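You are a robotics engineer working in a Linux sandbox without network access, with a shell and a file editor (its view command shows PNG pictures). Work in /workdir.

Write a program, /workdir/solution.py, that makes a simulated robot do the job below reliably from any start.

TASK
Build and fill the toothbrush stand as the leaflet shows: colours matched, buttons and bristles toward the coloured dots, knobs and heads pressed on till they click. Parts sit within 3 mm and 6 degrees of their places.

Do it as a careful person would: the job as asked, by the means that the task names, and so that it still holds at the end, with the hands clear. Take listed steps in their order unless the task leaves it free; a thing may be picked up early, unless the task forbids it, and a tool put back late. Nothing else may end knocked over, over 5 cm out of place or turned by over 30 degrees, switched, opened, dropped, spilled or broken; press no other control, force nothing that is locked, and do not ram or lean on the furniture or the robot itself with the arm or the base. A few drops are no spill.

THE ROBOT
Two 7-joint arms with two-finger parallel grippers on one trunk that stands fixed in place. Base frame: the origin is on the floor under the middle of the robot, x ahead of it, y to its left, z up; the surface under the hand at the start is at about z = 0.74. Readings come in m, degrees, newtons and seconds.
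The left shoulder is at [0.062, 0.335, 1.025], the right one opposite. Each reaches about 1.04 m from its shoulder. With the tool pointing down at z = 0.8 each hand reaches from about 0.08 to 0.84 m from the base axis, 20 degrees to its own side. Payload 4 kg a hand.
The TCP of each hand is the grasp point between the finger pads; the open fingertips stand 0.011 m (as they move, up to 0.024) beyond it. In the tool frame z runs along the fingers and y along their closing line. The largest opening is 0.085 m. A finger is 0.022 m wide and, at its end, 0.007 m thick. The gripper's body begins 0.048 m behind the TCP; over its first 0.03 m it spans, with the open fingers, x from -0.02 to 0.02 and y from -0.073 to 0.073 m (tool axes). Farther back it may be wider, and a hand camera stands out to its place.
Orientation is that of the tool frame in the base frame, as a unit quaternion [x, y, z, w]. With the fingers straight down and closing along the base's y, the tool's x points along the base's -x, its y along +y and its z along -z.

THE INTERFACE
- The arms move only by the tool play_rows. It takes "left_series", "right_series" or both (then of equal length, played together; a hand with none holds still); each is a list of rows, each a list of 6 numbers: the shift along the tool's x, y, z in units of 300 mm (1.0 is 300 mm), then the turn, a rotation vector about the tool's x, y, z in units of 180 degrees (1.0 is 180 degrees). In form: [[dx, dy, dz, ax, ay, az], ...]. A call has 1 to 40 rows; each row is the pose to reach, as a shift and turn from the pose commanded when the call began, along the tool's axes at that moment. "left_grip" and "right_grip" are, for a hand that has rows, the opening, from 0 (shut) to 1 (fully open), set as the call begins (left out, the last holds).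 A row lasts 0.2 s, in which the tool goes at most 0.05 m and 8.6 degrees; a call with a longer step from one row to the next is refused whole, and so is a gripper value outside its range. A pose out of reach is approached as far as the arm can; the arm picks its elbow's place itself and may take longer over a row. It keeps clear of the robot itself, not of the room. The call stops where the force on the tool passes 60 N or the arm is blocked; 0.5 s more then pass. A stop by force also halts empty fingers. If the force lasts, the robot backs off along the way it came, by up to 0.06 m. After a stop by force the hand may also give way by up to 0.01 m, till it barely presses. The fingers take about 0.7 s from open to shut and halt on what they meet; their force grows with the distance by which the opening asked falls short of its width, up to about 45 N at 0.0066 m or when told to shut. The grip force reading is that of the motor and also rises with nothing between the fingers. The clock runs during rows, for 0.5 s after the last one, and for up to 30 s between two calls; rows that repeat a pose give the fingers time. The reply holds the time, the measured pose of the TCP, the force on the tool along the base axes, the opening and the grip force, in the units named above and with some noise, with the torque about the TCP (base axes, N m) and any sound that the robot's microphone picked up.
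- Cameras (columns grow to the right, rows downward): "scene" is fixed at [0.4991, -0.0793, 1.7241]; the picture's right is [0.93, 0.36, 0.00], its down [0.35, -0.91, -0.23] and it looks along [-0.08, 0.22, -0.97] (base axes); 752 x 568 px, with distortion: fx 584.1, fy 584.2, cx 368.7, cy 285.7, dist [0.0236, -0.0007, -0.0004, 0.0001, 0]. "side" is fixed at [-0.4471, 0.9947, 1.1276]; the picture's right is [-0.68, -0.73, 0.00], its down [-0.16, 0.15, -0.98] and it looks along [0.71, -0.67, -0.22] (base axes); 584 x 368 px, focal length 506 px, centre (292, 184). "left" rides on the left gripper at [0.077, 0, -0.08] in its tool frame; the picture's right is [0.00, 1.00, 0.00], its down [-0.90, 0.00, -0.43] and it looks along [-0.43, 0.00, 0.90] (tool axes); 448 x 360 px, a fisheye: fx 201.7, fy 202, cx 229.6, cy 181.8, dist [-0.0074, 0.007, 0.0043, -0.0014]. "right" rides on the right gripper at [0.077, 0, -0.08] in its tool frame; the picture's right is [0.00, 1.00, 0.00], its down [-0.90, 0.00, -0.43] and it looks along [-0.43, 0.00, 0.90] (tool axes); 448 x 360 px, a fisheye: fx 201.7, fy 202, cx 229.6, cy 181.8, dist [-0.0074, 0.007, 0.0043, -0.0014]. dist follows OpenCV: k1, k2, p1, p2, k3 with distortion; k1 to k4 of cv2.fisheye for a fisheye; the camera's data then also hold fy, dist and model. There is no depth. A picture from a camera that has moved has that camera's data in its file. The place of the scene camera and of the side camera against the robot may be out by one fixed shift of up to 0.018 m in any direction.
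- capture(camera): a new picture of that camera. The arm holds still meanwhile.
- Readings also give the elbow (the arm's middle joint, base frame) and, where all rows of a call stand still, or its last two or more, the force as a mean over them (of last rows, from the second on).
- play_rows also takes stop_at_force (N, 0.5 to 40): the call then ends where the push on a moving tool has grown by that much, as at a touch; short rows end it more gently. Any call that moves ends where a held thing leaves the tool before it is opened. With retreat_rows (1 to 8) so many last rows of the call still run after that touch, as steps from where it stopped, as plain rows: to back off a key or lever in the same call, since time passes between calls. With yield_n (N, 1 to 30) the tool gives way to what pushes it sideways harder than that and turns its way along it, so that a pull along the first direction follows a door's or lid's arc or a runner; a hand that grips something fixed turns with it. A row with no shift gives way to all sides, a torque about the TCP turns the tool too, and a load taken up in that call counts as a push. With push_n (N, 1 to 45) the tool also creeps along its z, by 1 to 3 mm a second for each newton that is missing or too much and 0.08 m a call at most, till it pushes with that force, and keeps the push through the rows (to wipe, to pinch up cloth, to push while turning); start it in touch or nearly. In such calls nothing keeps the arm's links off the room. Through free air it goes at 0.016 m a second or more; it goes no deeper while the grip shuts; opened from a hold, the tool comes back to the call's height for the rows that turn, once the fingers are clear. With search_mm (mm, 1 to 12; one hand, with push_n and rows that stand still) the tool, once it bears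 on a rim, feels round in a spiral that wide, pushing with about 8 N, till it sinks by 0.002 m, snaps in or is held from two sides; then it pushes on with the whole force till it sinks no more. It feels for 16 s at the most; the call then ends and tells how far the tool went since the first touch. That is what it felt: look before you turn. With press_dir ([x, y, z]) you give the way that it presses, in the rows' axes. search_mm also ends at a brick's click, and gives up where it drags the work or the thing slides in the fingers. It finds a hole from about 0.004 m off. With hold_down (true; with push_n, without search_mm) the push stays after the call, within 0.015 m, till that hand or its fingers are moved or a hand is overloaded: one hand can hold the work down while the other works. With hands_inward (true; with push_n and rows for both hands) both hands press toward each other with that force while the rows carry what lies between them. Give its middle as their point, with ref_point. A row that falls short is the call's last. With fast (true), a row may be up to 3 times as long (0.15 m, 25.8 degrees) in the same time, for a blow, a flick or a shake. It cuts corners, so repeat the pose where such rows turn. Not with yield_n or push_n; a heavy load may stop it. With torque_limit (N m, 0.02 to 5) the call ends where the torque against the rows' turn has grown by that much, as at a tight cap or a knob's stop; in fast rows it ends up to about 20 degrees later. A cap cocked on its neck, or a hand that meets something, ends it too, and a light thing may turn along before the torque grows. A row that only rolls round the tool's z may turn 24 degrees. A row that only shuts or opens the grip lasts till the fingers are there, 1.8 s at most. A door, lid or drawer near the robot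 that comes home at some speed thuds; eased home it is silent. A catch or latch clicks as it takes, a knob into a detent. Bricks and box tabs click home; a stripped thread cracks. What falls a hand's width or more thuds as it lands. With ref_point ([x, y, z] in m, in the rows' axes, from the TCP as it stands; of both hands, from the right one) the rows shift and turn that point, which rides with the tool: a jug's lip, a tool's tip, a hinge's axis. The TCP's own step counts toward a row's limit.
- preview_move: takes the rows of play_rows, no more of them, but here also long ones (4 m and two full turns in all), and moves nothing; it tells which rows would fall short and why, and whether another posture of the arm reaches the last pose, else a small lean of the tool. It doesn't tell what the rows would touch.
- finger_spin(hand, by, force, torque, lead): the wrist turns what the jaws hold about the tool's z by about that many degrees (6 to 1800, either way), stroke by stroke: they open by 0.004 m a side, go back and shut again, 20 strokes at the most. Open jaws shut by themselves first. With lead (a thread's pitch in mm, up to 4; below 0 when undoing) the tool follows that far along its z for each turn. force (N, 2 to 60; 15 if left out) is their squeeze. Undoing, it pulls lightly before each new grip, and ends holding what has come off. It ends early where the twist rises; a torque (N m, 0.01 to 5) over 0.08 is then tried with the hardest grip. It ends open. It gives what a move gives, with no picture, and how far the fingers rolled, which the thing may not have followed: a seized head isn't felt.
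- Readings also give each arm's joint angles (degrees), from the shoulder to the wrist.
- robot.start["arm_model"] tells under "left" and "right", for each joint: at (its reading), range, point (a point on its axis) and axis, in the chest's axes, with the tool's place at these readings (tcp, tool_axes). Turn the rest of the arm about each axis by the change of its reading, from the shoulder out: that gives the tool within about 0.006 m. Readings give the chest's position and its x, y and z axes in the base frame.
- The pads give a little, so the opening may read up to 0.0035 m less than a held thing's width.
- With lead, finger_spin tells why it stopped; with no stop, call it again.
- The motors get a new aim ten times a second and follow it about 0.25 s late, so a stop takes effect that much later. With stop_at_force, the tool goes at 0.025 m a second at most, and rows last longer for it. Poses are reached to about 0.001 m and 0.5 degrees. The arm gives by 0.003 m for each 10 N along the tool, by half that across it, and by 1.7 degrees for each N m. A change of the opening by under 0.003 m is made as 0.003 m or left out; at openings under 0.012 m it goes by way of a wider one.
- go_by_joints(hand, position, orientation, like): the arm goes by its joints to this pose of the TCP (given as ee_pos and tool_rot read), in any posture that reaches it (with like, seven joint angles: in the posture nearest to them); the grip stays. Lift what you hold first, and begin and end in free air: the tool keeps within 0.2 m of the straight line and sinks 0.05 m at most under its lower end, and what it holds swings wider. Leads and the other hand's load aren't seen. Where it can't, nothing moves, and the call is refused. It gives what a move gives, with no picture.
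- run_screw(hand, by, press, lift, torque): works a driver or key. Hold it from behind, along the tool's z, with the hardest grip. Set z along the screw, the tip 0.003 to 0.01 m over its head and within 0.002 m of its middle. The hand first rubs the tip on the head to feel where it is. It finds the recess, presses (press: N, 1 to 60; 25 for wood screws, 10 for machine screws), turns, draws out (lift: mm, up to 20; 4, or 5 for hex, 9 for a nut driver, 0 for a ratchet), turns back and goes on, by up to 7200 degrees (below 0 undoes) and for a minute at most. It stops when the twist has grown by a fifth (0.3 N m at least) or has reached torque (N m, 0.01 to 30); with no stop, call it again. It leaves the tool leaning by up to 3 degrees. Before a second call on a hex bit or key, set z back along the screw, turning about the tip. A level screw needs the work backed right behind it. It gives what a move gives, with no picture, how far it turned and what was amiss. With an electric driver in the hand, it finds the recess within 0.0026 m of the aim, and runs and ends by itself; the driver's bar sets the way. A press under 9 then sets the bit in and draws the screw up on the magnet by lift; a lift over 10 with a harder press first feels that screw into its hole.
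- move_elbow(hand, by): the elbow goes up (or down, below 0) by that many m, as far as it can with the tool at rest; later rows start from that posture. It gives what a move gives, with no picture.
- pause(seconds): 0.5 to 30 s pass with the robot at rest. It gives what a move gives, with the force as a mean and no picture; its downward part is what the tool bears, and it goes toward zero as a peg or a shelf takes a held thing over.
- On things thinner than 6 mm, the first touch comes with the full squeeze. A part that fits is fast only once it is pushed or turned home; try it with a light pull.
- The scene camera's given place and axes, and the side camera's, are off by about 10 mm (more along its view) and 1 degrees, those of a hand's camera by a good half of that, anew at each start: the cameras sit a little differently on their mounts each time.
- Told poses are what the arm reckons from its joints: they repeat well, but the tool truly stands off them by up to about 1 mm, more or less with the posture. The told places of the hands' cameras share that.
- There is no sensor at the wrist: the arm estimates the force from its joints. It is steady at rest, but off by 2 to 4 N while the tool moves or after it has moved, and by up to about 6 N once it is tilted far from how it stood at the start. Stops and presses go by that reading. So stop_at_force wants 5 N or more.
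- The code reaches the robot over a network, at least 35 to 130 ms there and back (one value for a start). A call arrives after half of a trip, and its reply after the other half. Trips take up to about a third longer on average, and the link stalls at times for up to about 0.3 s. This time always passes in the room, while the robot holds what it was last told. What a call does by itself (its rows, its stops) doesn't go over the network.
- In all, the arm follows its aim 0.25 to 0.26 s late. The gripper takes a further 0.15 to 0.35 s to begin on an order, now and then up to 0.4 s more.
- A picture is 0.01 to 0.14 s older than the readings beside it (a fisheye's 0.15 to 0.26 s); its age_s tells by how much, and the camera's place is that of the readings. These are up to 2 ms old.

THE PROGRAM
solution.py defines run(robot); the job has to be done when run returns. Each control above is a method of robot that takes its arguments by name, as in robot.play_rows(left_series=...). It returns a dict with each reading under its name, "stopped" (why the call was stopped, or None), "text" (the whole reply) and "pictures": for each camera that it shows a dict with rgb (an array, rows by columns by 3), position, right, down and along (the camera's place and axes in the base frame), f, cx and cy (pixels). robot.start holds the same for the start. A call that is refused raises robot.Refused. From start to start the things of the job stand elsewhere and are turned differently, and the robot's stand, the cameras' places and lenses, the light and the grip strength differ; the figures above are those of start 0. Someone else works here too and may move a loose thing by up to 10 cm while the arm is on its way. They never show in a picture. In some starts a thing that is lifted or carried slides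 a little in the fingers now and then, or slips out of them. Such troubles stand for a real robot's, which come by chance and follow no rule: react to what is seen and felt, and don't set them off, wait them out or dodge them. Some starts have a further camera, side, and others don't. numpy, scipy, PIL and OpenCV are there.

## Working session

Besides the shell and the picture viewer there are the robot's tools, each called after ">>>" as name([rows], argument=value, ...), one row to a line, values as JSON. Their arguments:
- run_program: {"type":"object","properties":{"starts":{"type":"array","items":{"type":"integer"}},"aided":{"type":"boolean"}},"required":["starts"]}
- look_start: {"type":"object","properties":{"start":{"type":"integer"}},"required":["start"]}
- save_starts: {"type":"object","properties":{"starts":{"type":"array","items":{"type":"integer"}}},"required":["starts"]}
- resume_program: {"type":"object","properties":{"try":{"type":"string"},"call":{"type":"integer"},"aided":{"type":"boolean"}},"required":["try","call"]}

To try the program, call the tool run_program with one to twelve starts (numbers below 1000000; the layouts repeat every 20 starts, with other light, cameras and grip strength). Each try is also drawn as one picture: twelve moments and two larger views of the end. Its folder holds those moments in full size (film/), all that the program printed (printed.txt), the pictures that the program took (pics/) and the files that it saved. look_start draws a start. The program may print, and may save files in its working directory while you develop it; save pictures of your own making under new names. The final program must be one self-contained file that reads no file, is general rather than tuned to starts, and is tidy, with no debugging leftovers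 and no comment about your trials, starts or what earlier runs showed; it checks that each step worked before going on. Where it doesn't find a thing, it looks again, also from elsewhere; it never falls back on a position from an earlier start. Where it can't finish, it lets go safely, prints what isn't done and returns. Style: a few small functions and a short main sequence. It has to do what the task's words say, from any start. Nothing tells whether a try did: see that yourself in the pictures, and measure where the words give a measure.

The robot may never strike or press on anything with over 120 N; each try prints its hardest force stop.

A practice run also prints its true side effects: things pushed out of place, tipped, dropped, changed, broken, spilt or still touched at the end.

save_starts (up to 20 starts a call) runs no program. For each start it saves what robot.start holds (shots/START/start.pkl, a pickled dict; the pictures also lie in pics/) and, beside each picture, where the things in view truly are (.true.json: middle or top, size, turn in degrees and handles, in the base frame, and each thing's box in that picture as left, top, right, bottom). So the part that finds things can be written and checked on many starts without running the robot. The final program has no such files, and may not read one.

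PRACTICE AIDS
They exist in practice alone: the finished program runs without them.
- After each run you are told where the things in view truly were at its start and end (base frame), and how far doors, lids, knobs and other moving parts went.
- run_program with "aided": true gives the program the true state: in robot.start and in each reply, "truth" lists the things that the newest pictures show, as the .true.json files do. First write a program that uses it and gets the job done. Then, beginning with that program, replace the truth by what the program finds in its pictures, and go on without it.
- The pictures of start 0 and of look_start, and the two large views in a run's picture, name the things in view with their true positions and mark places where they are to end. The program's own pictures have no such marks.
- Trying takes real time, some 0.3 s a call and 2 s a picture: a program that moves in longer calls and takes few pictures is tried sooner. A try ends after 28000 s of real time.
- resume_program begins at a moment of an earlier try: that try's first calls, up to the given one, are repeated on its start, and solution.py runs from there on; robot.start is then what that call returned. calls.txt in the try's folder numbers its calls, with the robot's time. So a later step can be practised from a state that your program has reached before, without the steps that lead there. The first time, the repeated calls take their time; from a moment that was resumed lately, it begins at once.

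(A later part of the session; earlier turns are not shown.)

```bash
cd /workdir && cat src/g_job.py; cat wrap.py; cat build.py
```

```text
# ------------------------------------------------------------------ the job

STEPS = (["cup"], ["post"], ["rail"], ["knob"], ["handle"], ["head"], ["beaker", "timer", "tube"])
PECKS = np.vstack([np.zeros((2, 3)), ring(1, 0, count=6)[:, :3], ring(2, 0, count=8)[:, :3]])


def relocate(bench, part, arm):
    """Find the part anew from where the hand is: where it was, then nearby, then from other sides."""
    view, spot = arm.look(), spot_of(part.pose)
    if tilt_of(part.pose):
        part.pose = likeliest(fallen([view], part, [part.pose]))
    else:
        part.pose = likeliest(standing([view], part, grid(spot, 0.008, 0.002), part.pose))
        if part.pose is None:
            part.pose = likeliest(standing([view], part, bench.free_spots(part, spot, 0.14)))
    if part.pose is None:
        bench.look_round(part, spot)


def same_place(part, pose):
    change = inv(pose) @ part.pose
    return norm(spot_of(change)) < 0.012 and abs(wrap(yaw_of(change), part.kind.period)) < 15


def approach(bench, part, spare=None):
    """Bring a hand over the part, until a new picture confirms where it is; returns the plan."""
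    before = None
    for _ in range(9):
        if part.pose is None:
            bench.seek(part)
        plan = bench.plan(part, part.pose, spare)
        if plan is None:
            raise Blocked("no hand can take it to its place")
        confirmed = before is not None and plan.arm is bench.active and same_place(part, before)
        if not confirmed:
            bench.call(plan.arm)
        try:
            bench.hover(plan.arm, part.pose @ plan.grip)
        except Trouble:
            part.tried.append(plan)
            raise
        plan.arm.grip(part.opening)
        if confirmed:
            return plan
        before = part.pose
        relocate(bench, part, plan.arm)
    raise Trouble("it is not where the pictures showed it")


def descend(bench, arm, hand):
    """Go straight down to a pose from above it."""
    arm.travel(raised(hand, arm.aim[2] - hand[2, 3]), bench.tops(), 0.02)
    if arm.feel(hand) > 0.003 and arm.feel(hand) > 0.003:
        raise Trouble("something is in the fingers' way")


def take(bench, part, plan):
    """Go down, see that a standing part is between the fingers, and grip."""
    arm, pose, fallen = plan.arm, part.pose, tilt_of(part.pose)
    descend(bench, arm, pose @ plan.grip)
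    if not fallen:
        pose, support = fit_pose([arm.look()], part.outline, pose, (1.5, 1.5, 0.1, 0.05, 0.05, 1), upright(spot_of(pose)))
        if support < 0.4:
            raise Trouble("it is not between the fingers")
    arm.grip(0.03 if part.name == "tube" and abs(plan.lean) < 90 else 0)
    if not arm.holds() or abs(arm.reading("width") - part.kind.width * MM) > (0.009 if fallen else 0.003):
        raise Trouble("the fingers missed it")
    part.pose, part.hold, arm.clicked = pose, inv(arm.pose()) @ pose, False
    part.hold[1, 3] = inv(plan.grip)[1, 3]


def seen_in_hand(view, part):
    """The part's pose in the hand's frame, as the picture shows it; it may have slid or tilted between the pads."""
    def colour(poses):
        return (0.5 * (part.colour is not None) + (part.name == "tube")) * part.likeness(view, poses)

    hold, pose = part.hold, view.hand @ part.hold
    pivot = view.hand @ rigid([0, 0, part.kind.depth * MM], Rotation.from_euler("y", np.arctan2(*-hold[[0, 2], 2])))
    tilts = np.arange(-15, 16, 1.5)
    rolls = tilts if part.name == "head" else [0]
    poses, slides = variants(pose, pivot, np.arange(-3, 4, 1.5), [0], np.arange(-3, 22, 1.5), rolls, tilts, [0])
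    outline, doubts = part.outline(apply(inv(pose), view.eye) / MM), 0.01 * norm(slides * [3, 1, 1, 1, 1, 1], axis=1)
    merits = np.concatenate([agreement(view, outline, chunk) + colour(chunk) for chunk in chunks(poses)]) - 0.5 * doubts
    # Each fit has a start, a share of the spread and a doubt that its merit has to outweigh.
    starts = [(pose, 0.25, 0), (pose, 1, 0.02)] + [(poses[k], 1, 0.12 + doubts[k]) for k in peaks(slides, merits, 4, 3)]
    spread = np.array([1, 0.5, 1.5, 1 if part.name == "head" else 0.2, 1, 4 if part.name == "handle" else 0.2])
    fits = [(*fit_pose([view], part.outline, start, share * spread, pivot), doubt) for start, share, doubt in starts]
    pose, support, _ = max(fits, key=lambda fit: fit[1] + colour(fit[0][None]) - fit[2])
    return inv(view.hand) @ pose if support > 0.4 else hold


def carry(bench, part, arm, pose):
    """Bring the held part to a little above a pose and see how it then sits in the hand; returns the picture."""
    arm.travel(raised(pose @ inv(part.hold), (part.kind.lead + 42) * MM), bench.tops(part), norm(spot_of(part.hold)),
               max(0.1, (part.kind.steps[0][0] + 15) * MM))
    view = arm.look()
    if not arm.holds():
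        raise Trouble("it slipped out of the fingers")
    part.hold = seen_in_hand(view, part)
    return view


def insert(arm, part, pose, tight=False):
    """Lower the held part to a pose; where it is caught, lift it and try a little aside. Returns whether it got there."""
    hand, gap = pose @ inv(part.hold), (part.kind.lead + 3) * MM
    for offset in PECKS:
        aside = upright(offset * MM) @ hand
        arm.go(arm.aim_for(raised(aside, gap + 0.004)))
        reached = arm.feel(raised(aside, -0.004), 0.0025) < 0.001
        if tight and reached:
            return False
        if tight:
            arm.press(20)
        gap = arm.pose()[2, 3] - hand[2, 3]
        if gap < part.kind.slack * MM or arm.clicked:
            return True
    return False


def set_down(bench, part, arm, pose):
    """Stand the held part at a pose on the table or in its rack."""
    carry(bench, part, arm, pose)
    insert(arm, part, pose)
    arm.grip(part.opening)
    part.pose = pose


@contextmanager
def holding(bench, part, plan):
    """Take the part; where what is then done with it fails, it is set back or, if it has fallen, looked for."""
    arm = plan.arm
    part.tried.append(plan)
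    take(bench, part, plan)
    try:
        yield
    except Trouble:
        if arm.holds():
            set_down(bench, part, arm, part.pose)
        else:
            part.pose = part.hold = None
            bench.look_round(part, arm.aim[:3])
            for other in bench.named(*next(step for step in STEPS if part.name in step)):
                other.placed &= other.name in ("knob", "head")  # it may have hit those that are not pressed on
        raise
    finally:
        part.hold = None


def push_clear(bench, part):
    """Push the part into the open with the shut fingertips and look for it again; returns whether there was a way."""
    arm, hand, push = bench.way_out(part) or (None, None, None)
    if arm is not None:
        bench.call(arm)
        bench.hover(arm, hand)
        arm.grip(0)
        descend(bench, arm, hand)
        arm.feel(upright(push) @ hand_pose(arm.aim))
        bench.look_round(part, part.bulk().mean(0) + push)
    return arm is not None


def set_aside(bench, parts):
    """Set the first of these parts that can be moved down on a free place; returns whether there was one."""
    for part in parts:
        place = bench.spare_place(part)
        if place is not None:
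            plan, fallen = approach(bench, part, place), tilt_of(part.pose)
            with holding(bench, part, plan):
                set_down(bench, part, plan.arm, place @ upright(yaw=plan.turn))
            if fallen:
                bench.look_round(part, spot_of(place))
            return True
    return False


def make_way(bench, part):
    """Move the part, or a neighbour that keeps the hands from it; failing that, look at it again."""
    def gap(other):
        return cKDTree(part.bulk()[:, :2]).query(other.bulk()[:, :2])[0].min()

    near = [other for other in bench.parts if other is not part and other.pose is not None and not other.placed and gap(other) < 0.11]
    loose = sorted((other for other in near if not other.kind.rack), key=lambda other: -other.kind.pinch)
    racked = sorted((other for other in near if other.kind.rack), key=gap)
    if not (set_aside(bench, [part, *loose]) or push_clear(bench, part) or set_aside(bench, racked)):
        bench.look_round(part, part.bulk().mean(0))


def seen_goal(bench, part, view):
    """The part's place; that of a post or a head is on the socket or the shaft as the picture shows it."""
    goal = bench.goal(part)
    if part.name == "post":
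        pose, support = fit_pose([view], lambda eye: rectangle(8.35, 8.35, 10), goal, (1.5, 1.5, 0.02, 0.02, 0.02, 0.02))
        goal = pose if support > 0.6 else goal
    if part.name == "head":
        handle = next(other for other in bench.named("handle") if other.colour == part.colour)
        pose, support = fit_pose([view], handle.body, handle.pose, (0.3, 0.3, 0.1, 1, 1, 0.1))
        goal[:2, 3] = apply(pose if support > 0.4 else handle.pose, 0.15 * UP)[:2]
    return goal


def put(bench, part, plan):
    """Carry the held part to its place and put it in."""
    arm, turn = plan.arm, upright(yaw=plan.turn)
    for _ in range(3):
        view = carry(bench, part, arm, bench.goal(part) @ turn)
        if not bench.follow_base(view, [part.bulk(view.hand @ part.hold)]):
            bench.follow_base(arm.look(), guess=bench.find_base(arm))
            continue
        goal = seen_goal(bench, part, view) @ turn
        if insert(arm, part, goal, part.loose):
            part.pose = goal
            return
    raise Trouble("it does not go in")


def click(part, plan):
    """Press a part home from above with the shut fingertips."""
    arm, hand = plan.arm, part.pose @ plan.grip
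    arm.grip(part.opening)
    arm.rise(arm.aim[2] + 0.045 - part.kind.depth * MM)
    arm.go(arm.aim_for(raised(hand, 0.05 - part.kind.depth * MM)))
    arm.grip(0)
    arm.feel(hand, 0.0025)
    arm.press(55)


def inspect(bench, part, arm):
    """Let go of the part and measure how it stands, a handle from the front; it and its head may lean about its foot."""
    arm.grip(part.opening)
    bench.hover(arm, part.pose @ upright([-0.03, 0, 0]) @ part.grip() if part.name == "handle" else hand_pose(arm.aim))
    view = arm.look()
    bench.follow_base(view, [part.bulk()])
    faced = face([view], part, part.pose) if part.name == "handle" else part.pose
    if abs(wrap(yaw_of(faced) - yaw_of(part.pose))) > 10:
        part.pose = faced
    spread = (0.5, 0.5, 0.1, 1, 1, 4) if part.name in ("handle", "head") else (2, 2, 0.1, 0.05, 0.05, 4 if part.kind.period > 15 else 0.01)
    foot = raised(part.pose, -0.14 * (part.name == "head"))
    part.pose, support = fit_pose([view], part.outline, part.pose, spread, foot)
    if support < 0.52:
        raise Trouble("it is not seen in its place")


def sits(bench, part):
    """Whether the part is where the leaflet has it; its first tries have to be the more exact."""
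    off = inv(bench.goal(part)) @ part.pose
    turn = abs(wrap(yaw_of(off), part.kind.period)) * (part.kind.period > 15)
    return not part.loose and norm(spot_of(off)[:2]) < 0.003 and abs(off[2, 3]) < 0.004 and turn < min(3 + 0.7 * len(part.tried), 5)


def move(bench, part, plan):
    """Take the part and put it in its place."""
    arm = plan.arm
    with holding(bench, part, plan):
        put(bench, part, plan)
    if part.loose and not arm.clicked:
        click(part, plan)
    part.loose &= not arm.clicked
    part.placed = arm.clicked


def let_go(arm, part):
    """Open the hand and withdraw it; what it still holds is first lowered until it stands."""
    if arm.holds():
        hand = hand_pose(arm.aim)
        arm.feel(raised(hand, TABLE + (part.kind.pinch + part.kind.depth - 10) * MM - hand[2, 3]))
    arm.grip(max(part.opening, arm.reading("width") + 0.012))
    arm.park()


def advance(bench, part):
    """Bring a part to its place or, where no hand can, make way for it."""
    try:
        plan = approach(bench, part)
    except Blocked:
        return make_way(bench, part)
    if not sits(bench, part):
        move(bench, part, plan)
    inspect(bench, part, plan.arm)
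    part.placed |= sits(bench, part)


def install(bench, part):
    """Try a few times to get a part to its place, starting afresh where a step fails."""
    for _ in range(5):
        if part.placed:
            return
        try:
            advance(bench, part)
        except Trouble as trouble:
            print(f"{part}: {trouble}")
            let_go(bench.active, part)
            if isinstance(trouble, Lost):
                return


def run(robot):
    bench = Bench(robot)
    try:
        bench.survey()
        for step in STEPS:
            parts = bench.named(*step)
            for part in 4 * parts:
                install(bench, part)
            if not all(part.placed for part in parts):
                raise Trouble("a part does not get to its place")
    except Trouble as trouble:
        print(f"Stopped: {trouble}. Not done: {', '.join(str(part) for part in bench.parts if not part.placed)}")
    bench.active.rise(HIGH)
import sys; sys.path.insert(0,'/workdir')
from dev import run
import glob
open('main.py','w').write(''.join(open(f).read() for f in sorted(glob.glob('src/*.py'))).rstrip('\n')+'\n')
```

```bash
cd /workdir && cp -r src src_ctx12_start && cp main.py main_ctx12_start.py && for f in src/*.py; do awk -v f=$(basename $f) 'length>120{print f":"FNR":"length}' $f; done | tr '\n' ' '; cat ed.py; cat dev.py | head -80
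```

```text
b_view.py:80:122 b_view.py:110:126 c_base.py:63:124 d_parts.py:17:121 d_parts.py:33:129 d_parts.py:57:124 d_parts.py:59:121 d_parts.py:61:124 d_parts.py:70:128 d_parts.py:77:121 d_parts.py:83:123 d_parts.py:86:123 d_parts.py:139:121 d_parts.py:141:128 d_parts.py:151:133 d_parts.py:153:122 d_parts.py:163:124 d_parts.py:177:136 d_parts.py:215:130 d_parts.py:237:128 d_parts.py:244:125 d_parts.py:247:140 e_arm.py:66:138 e_arm.py:67:125 e_arm.py:69:135 e_arm.py:146:125 e_arm.py:186:122 f_bench.py:6:121 f_bench.py:8:121 f_bench.py:23:122 f_bench.py:83:127 f_bench.py:102:128 f_bench.py:110:132 f_bench.py:114:132 f_bench.py:115:123 f_bench.py:116:125 f_bench.py:161:125 f_bench.py:180:130 f_bench.py:195:128 f_bench.py:208:122 f_bench.py:213:121 f_bench.py:214:124 f_bench.py:215:125 f_bench.py:216:133 f_bench.py:219:137 f_bench.py:223:126 f_bench.py:227:141 f_bench.py:232:125 f_bench.py:237:125 f_bench.py:248:127 f_bench.py:260:127 g_job.py:62:122 g_job.py:104:122 g_job.py:181:134 g_job.py:192:121 g_job.py:228:121 g_job.py:236:139 g_job.py:247:132 def sub(f,a,b):
    f='src/'+f; s=open(f).read(); assert s.count(a)==1,(f,a,s.count(a)); open(f,'w').write(s.replace(a,b))
def between(f,a,b,new):
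    f='src/'+f; s=open(f).read(); i=s.index(a); j=s.index(b,i) if b else len(s); open(f,'w').write(s[:i]+new+s[j:])
"""Development wrapper: logs calls, fits and pictures of main.py"""
import sys,pickle,time,traceback,numpy as np
import main as M
np.set_printoptions(suppress=True,precision=1,linewidth=220)
LOG=[];VIEWS=[];EV=[];STATE={'clock':0,'n':0,'truth':None}
def log(*a): LOG.append('%4d %4.0f '%(STATE['n'],STATE['clock'])+' '.join(str(x) for x in a))
def ps(p):
    if p is None: return 'None'
    t=M.Rotation.from_matrix(p[:3,:3]).as_euler('ZYX',degrees=True); return f'{p[:3,3]*1e3}{t}'
def vid(v): return getattr(v,'id',-1)
class Proxy:
    def __init__(s,r): s._r=r; s.start=r.start; s.Refused=r.Refused
    def __getattr__(s,n):
        f=getattr(s._r,n)
        def g(**k):
            try: r=f(**k)
            except s.Refused as e: log('REFUSED',n,e); raise
            STATE['n']+=1; STATE['clock']=r.get('clock',STATE['clock'])
            if n=='capture': STATE['pic']=dict(r['pictures'][k['camera']]); STATE['truth']=r.get('truth')
            else:
                h='left' if 'left_series' in k or k.get('hand')=='left' else 'right' if 'right_series' in k or k.get('hand')=='right' else None
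                ex=[x[:110] for x in r['text'].split('\n') if not x.startswith(('left_','right_','chest','clock','head pan')) and 'joints allow' not in x]
                ex=[x.replace('the force on the tool changed by as much as was asked','TOUCH').split('; the comm')[0] for x in ex]
                if h: log('   ',h[0],n[:4],{a:(round(b,3) if np.isscalar(b) else '') for a,b in k.items() if not a.endswith('series') and a not in('hand','position','orientation','like')} or '',np.array(r[h+'_ee_pos'])*1e3,'F',np.array(r[h+'_wrist_force']),'w%.1f g%.0f'%(r[h+'_width']*1e3,r[h+'_grasp_force']),'q3467',np.array(r[h+'_joint angles'])[[2,3,5,6]].round(),ex or '')
                elif ex: log('    pause',ex)
            return r
        return g
def hook(owner,name,after,before=None):
    if not hasattr(owner,name): return
    f=getattr(owner,name)
    def g(*a,**k):
        if before: before(*a,**k)
        try: r=f(*a,**k)
        except M.Trouble as e:
            if not getattr(e,'seen',0): e.seen=1; log('TROUBLE in',name,e); (name=='approach' and isinstance(e,M.Blocked)) or NOTES.append('%s@%d:%s'%(STATE.get('part'),STATE['n'],str(e)[:22]))
            raise
        if after: after(r,*a,**k)
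        return r
    setattr(owner,name,g)
NOTES=[]
def onlook(v,arm): v.id=len(VIEWS); VIEWS.append((arm.side,STATE['pic'],arm.gains,v.hand,arm.reading('width'),STATE['truth'])); log('  view',v.id,arm.side)
def onfit(r,views,outline,guess,spread,pivot=None,**k):
    fr=sys._getframe(2)
    if 'share' in fr.f_locals and fr.f_locals.get('doubt',0)>.1: return
    nm=str(getattr(outline,'__self__','marks'))+'.'+outline.__name__
    piv=guess if pivot is None else pivot; d=M.inv(piv)@r[0]@M.inv(guess)@piv
    EV.append((nm,[vid(v) for v in views],guess,r[0],r[1],sys._getframe(2).f_code.co_name))
    log('  fit',sys._getframe(2).f_code.co_name,nm,[vid(v) for v in views],'sup %.2f'%r[1],'d',d[:3,3]*1e3,M.Rotation.from_matrix(d[:3,:3]).as_rotvec(degrees=True),'->',r[0][:3,3]*1e3,'%.1f'%M.yaw_of(r[0]))
def onplan(r,b,part,source,goal=None):
    if r is None: return
    else: log('  plan',part,r.arm.side,'grip',r.arm.aim_for(source@r.grip)[3:5].round(),'key',r.yaw,r.lean,'turn %.0f'%r.turn,'tilt',M.tilt_of(source),'>',goal is not None and (M.tilt_of(goal),(goal[:3,3]*1e3).round()))#)
def oninstall(b,part,*a):
    if not part.placed: STATE['part']=str(part); log('=====',part,ps(part.pose))
def onbench(r,b,*a): STATE['bench']=b
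hook(M.Arm,'look',onlook); hook(M,'fit_pose',onfit); hook(M.Bench,'plan',onplan); hook(M,'install',None,oninstall); hook(M.Bench,'__init__',onbench)
hook(M,'calibrate',lambda r,*a:r and log('calib',r[0][:3]*1e3,r[0][3:],ps(r[1])))
def oninsert(r,*a):
    k=(STATE['n']-STATE['n0'])//2
    if STATE['feels']>1: NOTES.append('%s@%d:%dpecks'%(STATE.get('part'),STATE['n'],STATE['feels']))
hook(M,'insert',oninsert,lambda *a:STATE.update(n0=STATE['n'],feels=0))
hook(M.Arm,'feel',lambda r,*a:(STATE.update(feels=STATE.get('feels',0)+1),log('  gap %.1f'%(r*1e3))))
BASES={}
hook(M,'calibrate',lambda r,*a:r and BASES.update({('left','right')[len(BASES)%2]:r[1]}))
def onhand(r,view,part):
    hold=part.hold
    d=r@M.inv(hold); piv=M.upright([0,0,part.kind.depth*1e-3]); d=M.inv(piv)@d@piv; a=M.Rotation.from_matrix(d[:3,:3]).as_rotvec(degrees=True)
    log('  inhand',d[:3,3]*1e3,a); EV.append((str(part)+'.outline',[vid(view)],view.hand@hold,view.hand@r,1,'inhand'))
    if M.norm(d[:3,3])>.003 or M.norm(a[:2])>3: NOTES.append('%s@%d:slid'%(part,STATE['n']))
hook(M,'seen_in_hand',onhand)
for n in ('approach','take','put','click','inspect','move','relocate','seen_in_hand','hover','make_way','set_down'): hook(M,n,None)
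hook(M.Bench,'way_out',lambda r,b,part:(log('  wayout',r and (r[0].side,r[0].aim_for(r[1]).round(3)*[1e3,1e3,1e3,1,1,1],r[2]*1e3)),NOTES.append('push' if r else 'nopush')))
hook(M,'set_down',lambda r,b,part,*a:NOTES.append('%s@%d:setdown'%(part,STATE['n'])))
hook(M.Bench,'search',lambda r,b,part,*a:(log('  search',part,ps(r)),NOTES.append('found%s'%(None if r is None else '%s/%d'%((r[:3,3]*1e3).round().astype(int),M.tilt_of(r))))))
SNAP=[]
def snap(b,part,kind,*a):
    import copy
    SNAP.append(dict(n=STATE['n'],kind=kind,k=b.parts.index(part),args=a,parts=copy.deepcopy([(p.pose,p.site,p.placed) for p in b.parts]),base=b.base,leaflet=b.leaflet,racks=b.racks,border=[x.border for x in b.arms]))
hook(M.Bench,'search',None,lambda b,part,views,*a:snap(b,part,'search',[vid(v) for v in views],*a))
hook(M,'make_way',None,lambda b,part:snap(b,part,'way'))
DROPS=[]
```

```bash
cd /workdir && cat > wrapl.py <<'E'
import ast,glob,io,tokenize
for f in sorted(glob.glob('src/*.py')):
    for _ in range(80):
        s=open(f).read(); L=s.split('\n'); toks=list(tokenize.generate_tokens(io.StringIO(s).readline))
        done=True
        stack=[]; cand={}
        for k,t in enumerate(toks):
            r,c=t.start
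            if t.string in ')]}' and t.type==tokenize.OP: stack.pop()
            elif stack and len(L[r-1])>120 and L[r-1][:c].strip():
                p=toks[k-1].string
                kind={'for':0,'if':1,'else':1,'or':1,'and':1,'+':3,'-':3,'*':4}.get(t.string) if L[r-1][c-1]==' ' and p!=',' else None
                if p==',': kind=2
                if kind is not None and c-1<=120 and stack[-1]+1+len(L[r-1])-c<=120:
                    cand.setdefault(r,[]).append((len(stack),kind,-c,stack[-1]+1))
            if t.string in '([{' and t.type==tokenize.OP: stack.append(c)
        if not cand: break
        r=min(cand); d,kind,c,ind=min(cand[r]); c=-c
        new=[L[r-1][:c].rstrip(),' '*ind+L[r-1][c:]]
        print(f,r); print('\n'.join(new))
        L[r-1:r]=new; s2='\n'.join(L); assert ast.dump(ast.parse(s2))==ast.dump(ast.parse(s)); open(f,'w').write(s2)
E
python wrapl.py | grep -v '^src/'; for f in src/*.py; do awk -v f=$(basename $f) 'length>120{print f":"FNR":"$0}' $f; done
```

```text
    return np.array([[-11, 11, gap, gap + 9, -13, tip], [-11, 11, gap, gap + 20, -13, -2],
                     [-14, 14, gap, wide, -50, -12],
    score, seen = np.hstack([np.sum([contrast(view, probes, chunk, round_) for view in views], 0)
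                             for chunk in chunks(poses)])
    seen = [(view, view.project(dots)) for view in views
            for dots in dot_rows(view, spot_of(base), (0.07, 0.12), 0.001)[:1]]
    "handle": Kind([(13, 118), (11, 133), (8, 141), (2, 158)], 4, 26, 106, 16, 26, range(-40, 41, 10), 360, -5.5, 88, 5),
         
    "handle": Kind([(13, 118), (11, 133), (8, 141), (2, 158)], 4, 26, 106, 16, 26, range(-40, 41, 10), 360, -5.5, 88, 5),
         
    "handle": Kind([(13, 118), (11, 133), (8, 141), (2, 158)], 4, 26, 106, 16, 26, range(-40, 41, 10), 360, -5.5, 88, 5),
         
    "handle": Kind([(13, 118), (11, 133), (8, 141), (2, 158)], 4, 26, 106, 16, 26, range(-40, 41, 10), 360, -5.5, 88, 5),
         
    "handle": Kind([(13, 118), (11, 133), (8, 141), (2, 158)], 4, 26, 106, 16, 26, range(-40, 41, 10), 360, -5.5, 88, 5),
         
    "handle": Kind([(13, 118), (11, 133), (8, 141), (2, 158)], 4, 26, 106, 16, 26, range(-40, 41, 10), 360, -5.5, 88, 5),
         
    "handle": Kind([(13, 118), (11, 133), (8, 141), (2, 158)], 4, 26, 106, 16, 26, range(-40, 41, 10), 360, -5.5, 88, 5),
         
    "handle": Kind([(13, 118), (11, 133), (8, 141), (2, 158)], 4, 26, 106, 16, 26, range(-40, 41, 10), 360, -5.5, 88, 5),
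         
    "handle": Kind([(13, 118), (11, 133), (8, 141), (2, 158)], 4, 26, 106, 16, 26, range(-40, 41, 10), 360, -5.5, 88, 5),
         
    "handle": Kind([(13, 118), (11, 133), (8, 141), (2, 158)], 4, 26, 106, 16, 26, range(-40, 41, 10), 360, -5.5, 88, 5),
         
    "handle": Kind([(13, 118), (11, 133), (8, 141), (2, 158)], 4, 26, 106, 16, 26, range(-40, 41, 10), 360, -5.5, 88, 5),
         
    "handle": Kind([(13, 118), (11, 133), (8, 141), (2, 158)], 4, 26, 106, 16, 26, range(-40, 41, 10), 360, -5.5, 88, 5),
         
    "handle": Kind([(13, 118), (11, 133), (8, 141), (2, 158)], 4, 26, 106, 16, 26, range(-40, 41, 10), 360, -5.5, 88, 5),
         
    "handle": Kind([(13, 118), (11, 133), (8, 141), (2, 158)], 4, 26, 106, 16, 26, range(-40, 41, 10), 360, -5.5, 88, 5),
         
    "handle": Kind([(13, 118), (11, 133), (8, 141), (2, 158)], 4, 26, 106, 16, 26, range(-40, 41, 10), 360, -5.5, 88, 5),
         
    "handle": Kind([(13, 118), (11, 133), (8, 141), (2, 158)], 4, 26, 106, 16, 26, range(-40, 41, 10), 360, -5.5, 88, 5),
         
    "handle": Kind([(13, 118), (11, 133), (8, 141), (2, 158)], 4, 26, 106, 16, 26, range(-40, 41, 10), 360, -5.5, 88, 5),
         
    "handle": Kind([(13, 118), (11, 133), (8, 141), (2, 158)], 4, 26, 106, 16, 26, range(-40, 41, 10), 360, -5.5, 88, 5),
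         
    "handle": Kind([(13, 118), (11, 133), (8, 141), (2, 158)], 4, 26, 106, 16, 26, range(-40, 41, 10), 360, -5.5, 88, 5),
         
    "handle": Kind([(13, 118), (11, 133), (8, 141), (2, 158)], 4, 26, 106, 16, 26, range(-40, 41, 10), 360, -5.5, 88, 5),
         
    "handle": Kind([(13, 118), (11, 133), (8, 141), (2, 158)], 4, 26, 106, 16, 26, range(-40, 41, 10), 360, -5.5, 88, 5),
         
    "handle": Kind([(13, 118), (11, 133), (8, 141), (2, 158)], 4, 26, 106, 16, 26, range(-40, 41, 10), 360, -5.5, 88, 5),
         
    "handle": Kind([(13, 118), (11, 133), (8, 141), (2, 158)], 4, 26, 106, 16, 26, range(-40, 41, 10), 360, -5.5, 88, 5),
         
    "handle": Kind([(13, 118), (11, 133), (8, 141), (2, 158)], 4, 26, 106, 16, 26, range(-40, 41, 10), 360, -5.5, 88, 5),
         
    "handle": Kind([(13, 118), (11, 133), (8, 141), (2, 158)], 4, 26, 106, 16, 26, range(-40, 41, 10), 360, -5.5, 88, 5),
         
    "handle": Kind([(13, 118), (11, 133), (8, 141), (2, 158)], 4, 26, 106, 16, 26, range(-40, 41, 10), 360, -5.5, 88, 5),
         
    "handle": Kind([(13, 118), (11, 133), (8, 141), (2, 158)], 4, 26, 106, 16, 26, range(-40, 41, 10), 360, -5.5, 88, 5),
         
    "handle": Kind([(13, 118), (11, 133), (8, 141), (2, 158)], 4, 26, 106, 16, 26, range(-40, 41, 10), 360, -5.5, 88, 5),
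         
    "handle": Kind([(13, 118), (11, 133), (8, 141), (2, 158)], 4, 26, 106, 16, 26, range(-40, 41, 10), 360, -5.5, 88, 5),
         
    "handle": Kind([(13, 118), (11, 133), (8, 141), (2, 158)], 4, 26, 106, 16, 26, range(-40, 41, 10), 360, -5.5, 88, 5),
         
    "handle": Kind([(13, 118), (11, 133), (8, 141), (2, 158)], 4, 26, 106, 16, 26, range(-40, 41, 10), 360, -5.5, 88, 5),
         
    "handle": Kind([(13, 118), (11, 133), (8, 141), (2, 158)], 4, 26, 106, 16, 26, range(-40, 41, 10), 360, -5.5, 88, 5),
         
    "handle": Kind([(13, 118), (11, 133), (8, 141), (2, 158)], 4, 26, 106, 16, 26, range(-40, 41, 10), 360, -5.5, 88, 5),
         
    "handle": Kind([(13, 118), (11, 133), (8, 141), (2, 158)], 4, 26, 106, 16, 26, range(-40, 41, 10), 360, -5.5, 88, 5),
         
    "handle": Kind([(13, 118), (11, 133), (8, 141), (2, 158)], 4, 26, 106, 16, 26, range(-40, 41, 10), 360, -5.5, 88, 5),
         
    "handle": Kind([(13, 118), (11, 133), (8, 141), (2, 158)], 4, 26, 106, 16, 26, range(-40, 41, 10), 360, -5.5, 88, 5),
         
    "handle": Kind([(13, 118), (11, 133), (8, 141), (2, 158)], 4, 26, 106, 16, 26, range(-40, 41, 10), 360, -5.5, 88, 5),
         
    "handle": Kind([(13, 118), (11, 133), (8, 141), (2, 158)], 4, 26, 106, 16, 26, range(-40, 41, 10), 360, -5.5, 88, 5),
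         
    "handle": Kind([(13, 118), (11, 133), (8, 141), (2, 158)], 4, 26, 106, 16, 26, range(-40, 41, 10), 360, -5.5, 88, 5),
         
    "handle": Kind([(13, 118), (11, 133), (8, 141), (2, 158)], 4, 26, 106, 16, 26, range(-40, 41, 10), 360, -5.5, 88, 5),
         
    "handle": Kind([(13, 118), (11, 133), (8, 141), (2, 158)], 4, 26, 106, 16, 26, range(-40, 41, 10), 360, -5.5, 88, 5),
         
    "handle": Kind([(13, 118), (11, 133), (8, 141), (2, 158)], 4, 26, 106, 16, 26, range(-40, 41, 10), 360, -5.5, 88, 5),
         
    "handle": Kind([(13, 118), (11, 133), (8, 141), (2, 158)], 4, 26, 106, 16, 26, range(-40, 41, 10), 360, -5.5, 88, 5),
         
    "handle": Kind([(13, 118), (11, 133), (8, 141), (2, 158)], 4, 26, 106, 16, 26, range(-40, 41, 10), 360, -5.5, 88, 5),
         
    "handle": Kind([(13, 118), (11, 133), (8, 141), (2, 158)], 4, 26, 106, 16, 26, range(-40, 41, 10), 360, -5.5, 88, 5),
         
    "handle": Kind([(13, 118), (11, 133), (8, 141), (2, 158)], 4, 26, 106, 16, 26, range(-40, 41, 10), 360, -5.5, 88, 5),
         
    "handle": Kind([(13, 118), (11, 133), (8, 141), (2, 158)], 4, 26, 106, 16, 26, range(-40, 41, 10), 360, -5.5, 88, 5),
         
    "handle": Kind([(13, 118), (11, 133), (8, 141), (2, 158)], 4, 26, 106, 16, 26, range(-40, 41, 10), 360, -5.5, 88, 5),
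         
    "handle": Kind([(13, 118), (11, 133), (8, 141), (2, 158)], 4, 26, 106, 16, 26, range(-40, 41, 10), 360, -5.5, 88, 5),
         
    "handle": Kind([(13, 118), (11, 133), (8, 141), (2, 158)], 4, 26, 106, 16, 26, range(-40, 41, 10), 360, -5.5, 88, 5),
         
    "handle": Kind([(13, 118), (11, 133), (8, 141), (2, 158)], 4, 26, 106, 16, 26, range(-40, 41, 10), 360, -5.5, 88, 5),
         
    "handle": Kind([(13, 118), (11, 133), (8, 141), (2, 158)], 4, 26, 106, 16, 26, range(-40, 41, 10), 360, -5.5, 88, 5),
         
    "handle": Kind([(13, 118), (11, 133), (8, 141), (2, 158)], 4, 26, 106, 16, 26, range(-40, 41, 10), 360, -5.5, 88, 5),
         
    "handle": Kind([(13, 118), (11, 133), (8, 141), (2, 158)], 4, 26, 106, 16, 26, range(-40, 41, 10), 360, -5.5, 88, 5),
         
    "handle": Kind([(13, 118), (11, 133), (8, 141), (2, 158)], 4, 26, 106, 16, 26, range(-40, 41, 10), 360, -5.5, 88, 5),
         
    "handle": Kind([(13, 118), (11, 133), (8, 141), (2, 158)], 4, 26, 106, 16, 26, range(-40, 41, 10), 360, -5.5, 88, 5),
         
    "handle": Kind([(13, 118), (11, 133), (8, 141), (2, 158)], 4, 26, 106, 16, 26, range(-40, 41, 10), 360, -5.5, 88, 5),
         
    "handle": Kind([(13, 118), (11, 133), (8, 141), (2, 158)], 4, 26, 106, 16, 26, range(-40, 41, 10), 360, -5.5, 88, 5),
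         
    "handle": Kind([(13, 118), (11, 133), (8, 141), (2, 158)], 4, 26, 106, 16, 26, range(-40, 41, 10), 360, -5.5, 88, 5),
         
    "handle": Kind([(13, 118), (11, 133), (8, 141), (2, 158)], 4, 26, 106, 16, 26, range(-40, 41, 10), 360, -5.5, 88, 5),
         
    "handle": Kind([(13, 118), (11, 133), (8, 141), (2, 158)], 4, 26, 106, 16, 26, range(-40, 41, 10), 360, -5.5, 88, 5),
         
    "handle": Kind([(13, 118), (11, 133), (8, 141), (2, 158)], 4, 26, 106, 16, 26, range(-40, 41, 10), 360, -5.5, 88, 5),
         
    "handle": Kind([(13, 118), (11, 133), (8, 141), (2, 158)], 4, 26, 106, 16, 26, range(-40, 41, 10), 360, -5.5, 88, 5),
         
    "handle": Kind([(13, 118), (11, 133), (8, 141), (2, 158)], 4, 26, 106, 16, 26, range(-40, 41, 10), 360, -5.5, 88, 5),
         
    "handle": Kind([(13, 118), (11, 133), (8, 141), (2, 158)], 4, 26, 106, 16, 26, range(-40, 41, 10), 360, -5.5, 88, 5),
         
    "handle": Kind([(13, 118), (11, 133), (8, 141), (2, 158)], 4, 26, 106, 16, 26, range(-40, 41, 10), 360, -5.5, 88, 5),
         
    "handle": Kind([(13, 118), (11, 133), (8, 141), (2, 158)], 4, 26, 106, 16, 26, range(-40, 41, 10), 360, -5.5, 88, 5),
         
    "handle": Kind([(13, 118), (11, 133), (8, 141), (2, 158)], 4, 26, 106, 16, 26, range(-40, 41, 10), 360, -5.5, 88, 5),
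         
    "handle": Kind([(13, 118), (11, 133), (8, 141), (2, 158)], 4, 26, 106, 16, 26, range(-40, 41, 10), 360, -5.5, 88, 5),
         
    "handle": Kind([(13, 118), (11, 133), (8, 141), (2, 158)], 4, 26, 106, 16, 26, range(-40, 41, 10), 360, -5.5, 88, 5),
         
    "handle": Kind([(13, 118), (11, 133), (8, 141), (2, 158)], 4, 26, 106, 16, 26, range(-40, 41, 10), 360, -5.5, 88, 5),
         
    "handle": Kind([(13, 118), (11, 133), (8, 141), (2, 158)], 4, 26, 106, 16, 26, range(-40, 41, 10), 360, -5.5, 88, 5),
         
    "handle": Kind([(13, 118), (11, 133), (8, 141), (2, 158)], 4, 26, 106, 16, 26, range(-40, 41, 10), 360, -5.5, 88, 5),
         
    "handle": Kind([(13, 118), (11, 133), (8, 141), (2, 158)], 4, 26, 106, 16, 26, range(-40, 41, 10), 360, -5.5, 88, 5),
         
    "handle": Kind([(13, 118), (11, 133), (8, 141), (2, 158)], 4, 26, 106, 16, 26, range(-40, 41, 10), 360, -5.5, 88, 5),
         
    "handle": Kind([(13, 118), (11, 133), (8, 141), (2, 158)], 4, 26, 106, 16, 26, range(-40, 41, 10), 360, -5.5, 88, 5),
         
    "handle": Kind([(13, 118), (11, 133), (8, 141), (2, 158)], 4, 26, 106, 16, 26, range(-40, 41, 10), 360, -5.5, 88, 5),
         
    "handle": Kind([(13, 118), (11, 133), (8, 141), (2, 158)], 4, 26, 106, 16, 26, range(-40, 41, 10), 360, -5.5, 88, 5),
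         
    "handle": Kind([(13, 118), (11, 133), (8, 141), (2, 158)], 4, 26, 106, 16, 26, range(-40, 41, 10), 360, -5.5, 88, 5),
         
    "handle": Kind([(13, 118), (11, 133), (8, 141), (2, 158)], 4, 26, 106, 16, 26, range(-40, 41, 10), 360, -5.5, 88, 5),
         
        slope = np.arcsin(wrist[2] / span) - np.arccos(np.clip((span ** 2 + FOREARM ** 2
                                                                - UPPER_ARM ** 2) / (2 * span * FOREARM), -1, 1))
        along, inward = np.array([[np.cos(slope), np.sin(slope)], [np.sin(slope), -np.cos(slope)]]) @ [out,
                                                                                                       UP] @ hand[:3, 2]
                min(SPANS[1] - span, 0.003 * (WRIST_BEND - np.degrees(np.arccos(along)))),
                self.border - self.sign * wrist_of(hand)[1])
        for axis, point, angle in zip(model["axis"], model["point"],
                                      np.subtract(self.reading("joint angles"), model["at"])):
        others = self.sign * hand[1, 3] + 0.24, self.sign * y + 0.3, x - 0.1, np.hypot(x,
                                                                                       y) - 0.22  # other arm and trunk
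               (0.03, 0.05, 0.875, 70, 0), (-0.01, 0.03, 0.875, 130, 0), (0.02, 0, 0.875, 10, -25),
               (0, 0, 1.06, 0, -10))
OTHER_LOOKS = ((-0.1, 0.03, 1.06, 90, 0), (-0.08, 0.3, 1.06, 120, 0), (0.1, 0.48, 1.06, 90, 0),
               (0.12, 0.2, 1.08, 70, 0))
                      (COLOURS if name in ("cup", "handle", "head")
                       else [None] * (2 if name in ("post", "knob") else 1))]
        marks = BASE_MARKS[view.shows(view.project(posed(BASE_MARKS, self.base)[0]),
                                      [*held, *(p.bulk() for p in placed)]) > 0]
            return tilt_of(pose) < 180 and (core[:, 2].min() < TABLE
                                            or ((np.hypot(x, y) < 0.004) & (z > 0.002) & (z < 0.04)).any())
            view.free = view.free_of([other.bulk()
                                      for other in others if other.length > 30 or other.colour == (part.colour or "")])
        wood = nearby(apply(self.base, BASE_TOP), *self.racks,
                      *(other.bulk() for other in others if other.name == "rail"))
        stands = np.vstack([self.free_spots(part, middle, half), wood,
                            nearby(*(spot_of(self.goal(p)) for p in self.parts))])
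            part.pose = likeliest(standing(views, part,
                                           self.free_spots(part, spot_of(self.base) + [0.06, 0, 0], WORK_AREA)))
        picks, puts = self.strains(part, source, hands, part.opening, True), self.strains(part, goal, ends,
                                                                                          part.opening)
        plans = [(cost + puts[arm, end, lean, height]
                  + (not fallen) * ((lean / 22) ** 2 + 6 * (yaw not in part.kind.grips))
                  + abs(wrap(end - yaw)) / 900 + 0.2 * (arm is not self.active)
                  + fallen * abs(height - part.length / 2) / 60
                  + sum(1 / (1 + abs(wrap(yaw - old.yaw)) / 40 + abs(lean - old.lean) / 12)
                        for old in part.tried if old.arm is arm),
                 if same == [lean, height] and (fallen or (end - yaw) % part.kind.period == 0)
                 and puts[arm, end, lean, height] < np.inf]
        stances = [(0, 0)] * (tilt < 180) + [(90, heading) for heading in (230, 50, 270, 90, 180,
                                                                           0)] * (tilt > 0) + [(180, 0)] * (tilt > 90)
                    and (tilt_of(part.pose) == 180 or self.plan(part, place, onward))
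                and self.plan(part, part.pose, place)):
                  and all((gaps(share * push) < 0.006).sum() <= (gaps(0) < 0.006).sum() + 2
                          for share in np.linspace(0, 1, 8))]
            ends = self.strains(part, upright(push) @ part.pose,
                                {key: upright(push) @ hand for key, hand in hands.items()}, 0)
        pose, support = fit_pose([arm.look()], part.outline, pose, (1.5, 1.5, 0.1, 0.05, 0.05, 1),
                                 upright(spot_of(pose)))
    near = [other for other in bench.parts if other is not part and other.pose is not None and not other.placed
            and gap(other) < 0.11]
        pose, support = fit_pose([view], lambda eye: rectangle(8.35, 8.35, 10), goal,
                                 (1.5, 1.5, 0.02, 0.02, 0.02, 0.02))
    spread = (0.5, 0.5, 0.1, 1, 1, 4) if part.name in ("handle", "head") else (2, 2, 0.1, 0.05, 0.05, 4
                                                                               if part.kind.period > 15 else 0.01)
d_parts.py:17:    "handle": Kind([(13, 118), (11, 133), (8, 141), (2, 158)], 4, 26, 106, 16, 26, range(-40, 41, 10), 360, -5.5, 88, 5),
d_parts.py:113:    "handle": [(None, 12.7, 14, 11.7, 132), (None, 12.4, 0, 12.4, 7), ("pale", 10.6, 132, 8, 140), ("pale", 2.2, 145, 2.2, 157)],
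d_parts.py:137:        """Its grips as (yaw, lean, height). Leaning past a right angle, the hand takes the foot; square to it, any spot."""
d_parts.py:139:            return list(itertools.product((*self.kind.grips, *TIGHT_GRIPS.get(self.name, ())), LEANS, [self.kind.pinch]))
d_parts.py:141:        sides = itertools.product((-110, -90, -70, 70, 90, 110), np.linspace(0.2, 0.8, self.length // 25 + 1) * self.length)
d_parts.py:150:        return posed(np.vstack([ring(r * share, h, count=int(4 + r * share)) for r, h in steps for share in (0.4, 1)]), pose)[0]
d_parts.py:157:            "rail": ([("wood", (16 * side, y, 10), (30 * side, y, 10)) for y in (-135, -52, 52, 135) for side in (-1, 1)]
d_parts.py:163:            "head": rod_probes(colour, 1, 10, 5, 14, 24) + end_probes(colour, -2, -11, 0) + rod_probes("white", 2, 14, 70),
d_parts.py:166:            "tube": (rod_probes("teal", 8, 19, 8, 30) + end_probes("teal", -9, -19, 1) + rod_probes("white", 0, 27, 70, 95)
d_parts.py:219:        """Its pose when it rests with that tilt on a level surface, with the middle of its main cone over the origin."""
d_parts.py:221:        pose = rigid([0, 0, 0], Rotation.from_euler("ZY", [heading, tilt], degrees=True)) @ upright(-(low + high) / 2 * MM * UP)
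d_parts.py:231:            return self.probes() + [("edge", (x, y, 10), (0, y + 26 * np.sign(y), 10)) for y in STATIONS for x in (-22, -14, 14, 22)]
d_parts.py:233:            return (rod_probes("wood", 7, 20, 25, 65) + rod_probes("wood", 2, 13, 97) + [("wood", (0, 0, 5), (0, 0, -10))]
d_parts.py:243:            probes += [(colour, (0, 0, h0 + 4), (0, 0, h0 - 4 - r0 / 2)), (colour, (0, 0, h1 - 4), (0, 0, h1 + 4 + r1 / 2))]
d_parts.py:257:            profile = [(13, 0), (13, 16), (10.5, 20.5)] if self.name == "knob" else np.linspace((r0, h0), (r1, h1), 2 + (h1 - h0) // 30)
d_parts.py:295:    for guess in best_poses(views, part.probes(), spots, stances, part.name != "rail") + ([] if believed is None else [believed]):
d_parts.py:317:                poses, _ = variants(guess, part.pivot(guess), 5 * steps, 3 * steps, 6 * steps, [0] if tilt == 90 else 5 * steps,
d_parts.py:324:    """Those of the guesses that the pictures bear out, as (merit, pose) pairs. In doubt a knob lies and the others stand."""
d_parts.py:327:        pose, support = fit_pose(views, part.fallen_outline, guess, (3, 3, free, 0.05 if lies(guess) else free, free, 4), part.pivot(guess))
f_bench.py:106:        """Look round a spot for a lost part. It may stand, lie or lean on the table or on any wood, but is not sunk in them."""
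f_bench.py:189:        """For each grip that can be had, the pose of the hand; it points down and keeps its fingertips off what is under them."""
f_bench.py:204:        """For each arm and each of these hands, how awkward it is to be at the part in that pose and, if asked, to watch it."""
f_bench.py:217:        """The easiest way for one hand to take the part to its place, or to a spare one; or None. New ways come first."""
f_bench.py:237:        """A free place on the table from which the part gets on, more upright if it has fallen and can be turned; or None."""
f_bench.py:253:        """The pushes that bring the part farther from everything else and no nearer to the table's edges, the best first."""
g_job.py:105:    """Lower the held part to a pose; where it is caught, lift it and try a little aside. Returns whether it got there."""
g_job.py:231:    """Let go of the part and measure how it stands, a handle from the front; it and its head may lean about its foot."""
g_job.py:251:    return not part.loose and norm(spot_of(off)[:2]) < 0.003 and abs(off[2, 3]) < 0.004 and turn < min(3 + 0.7 * len(part.tried), 5)
```

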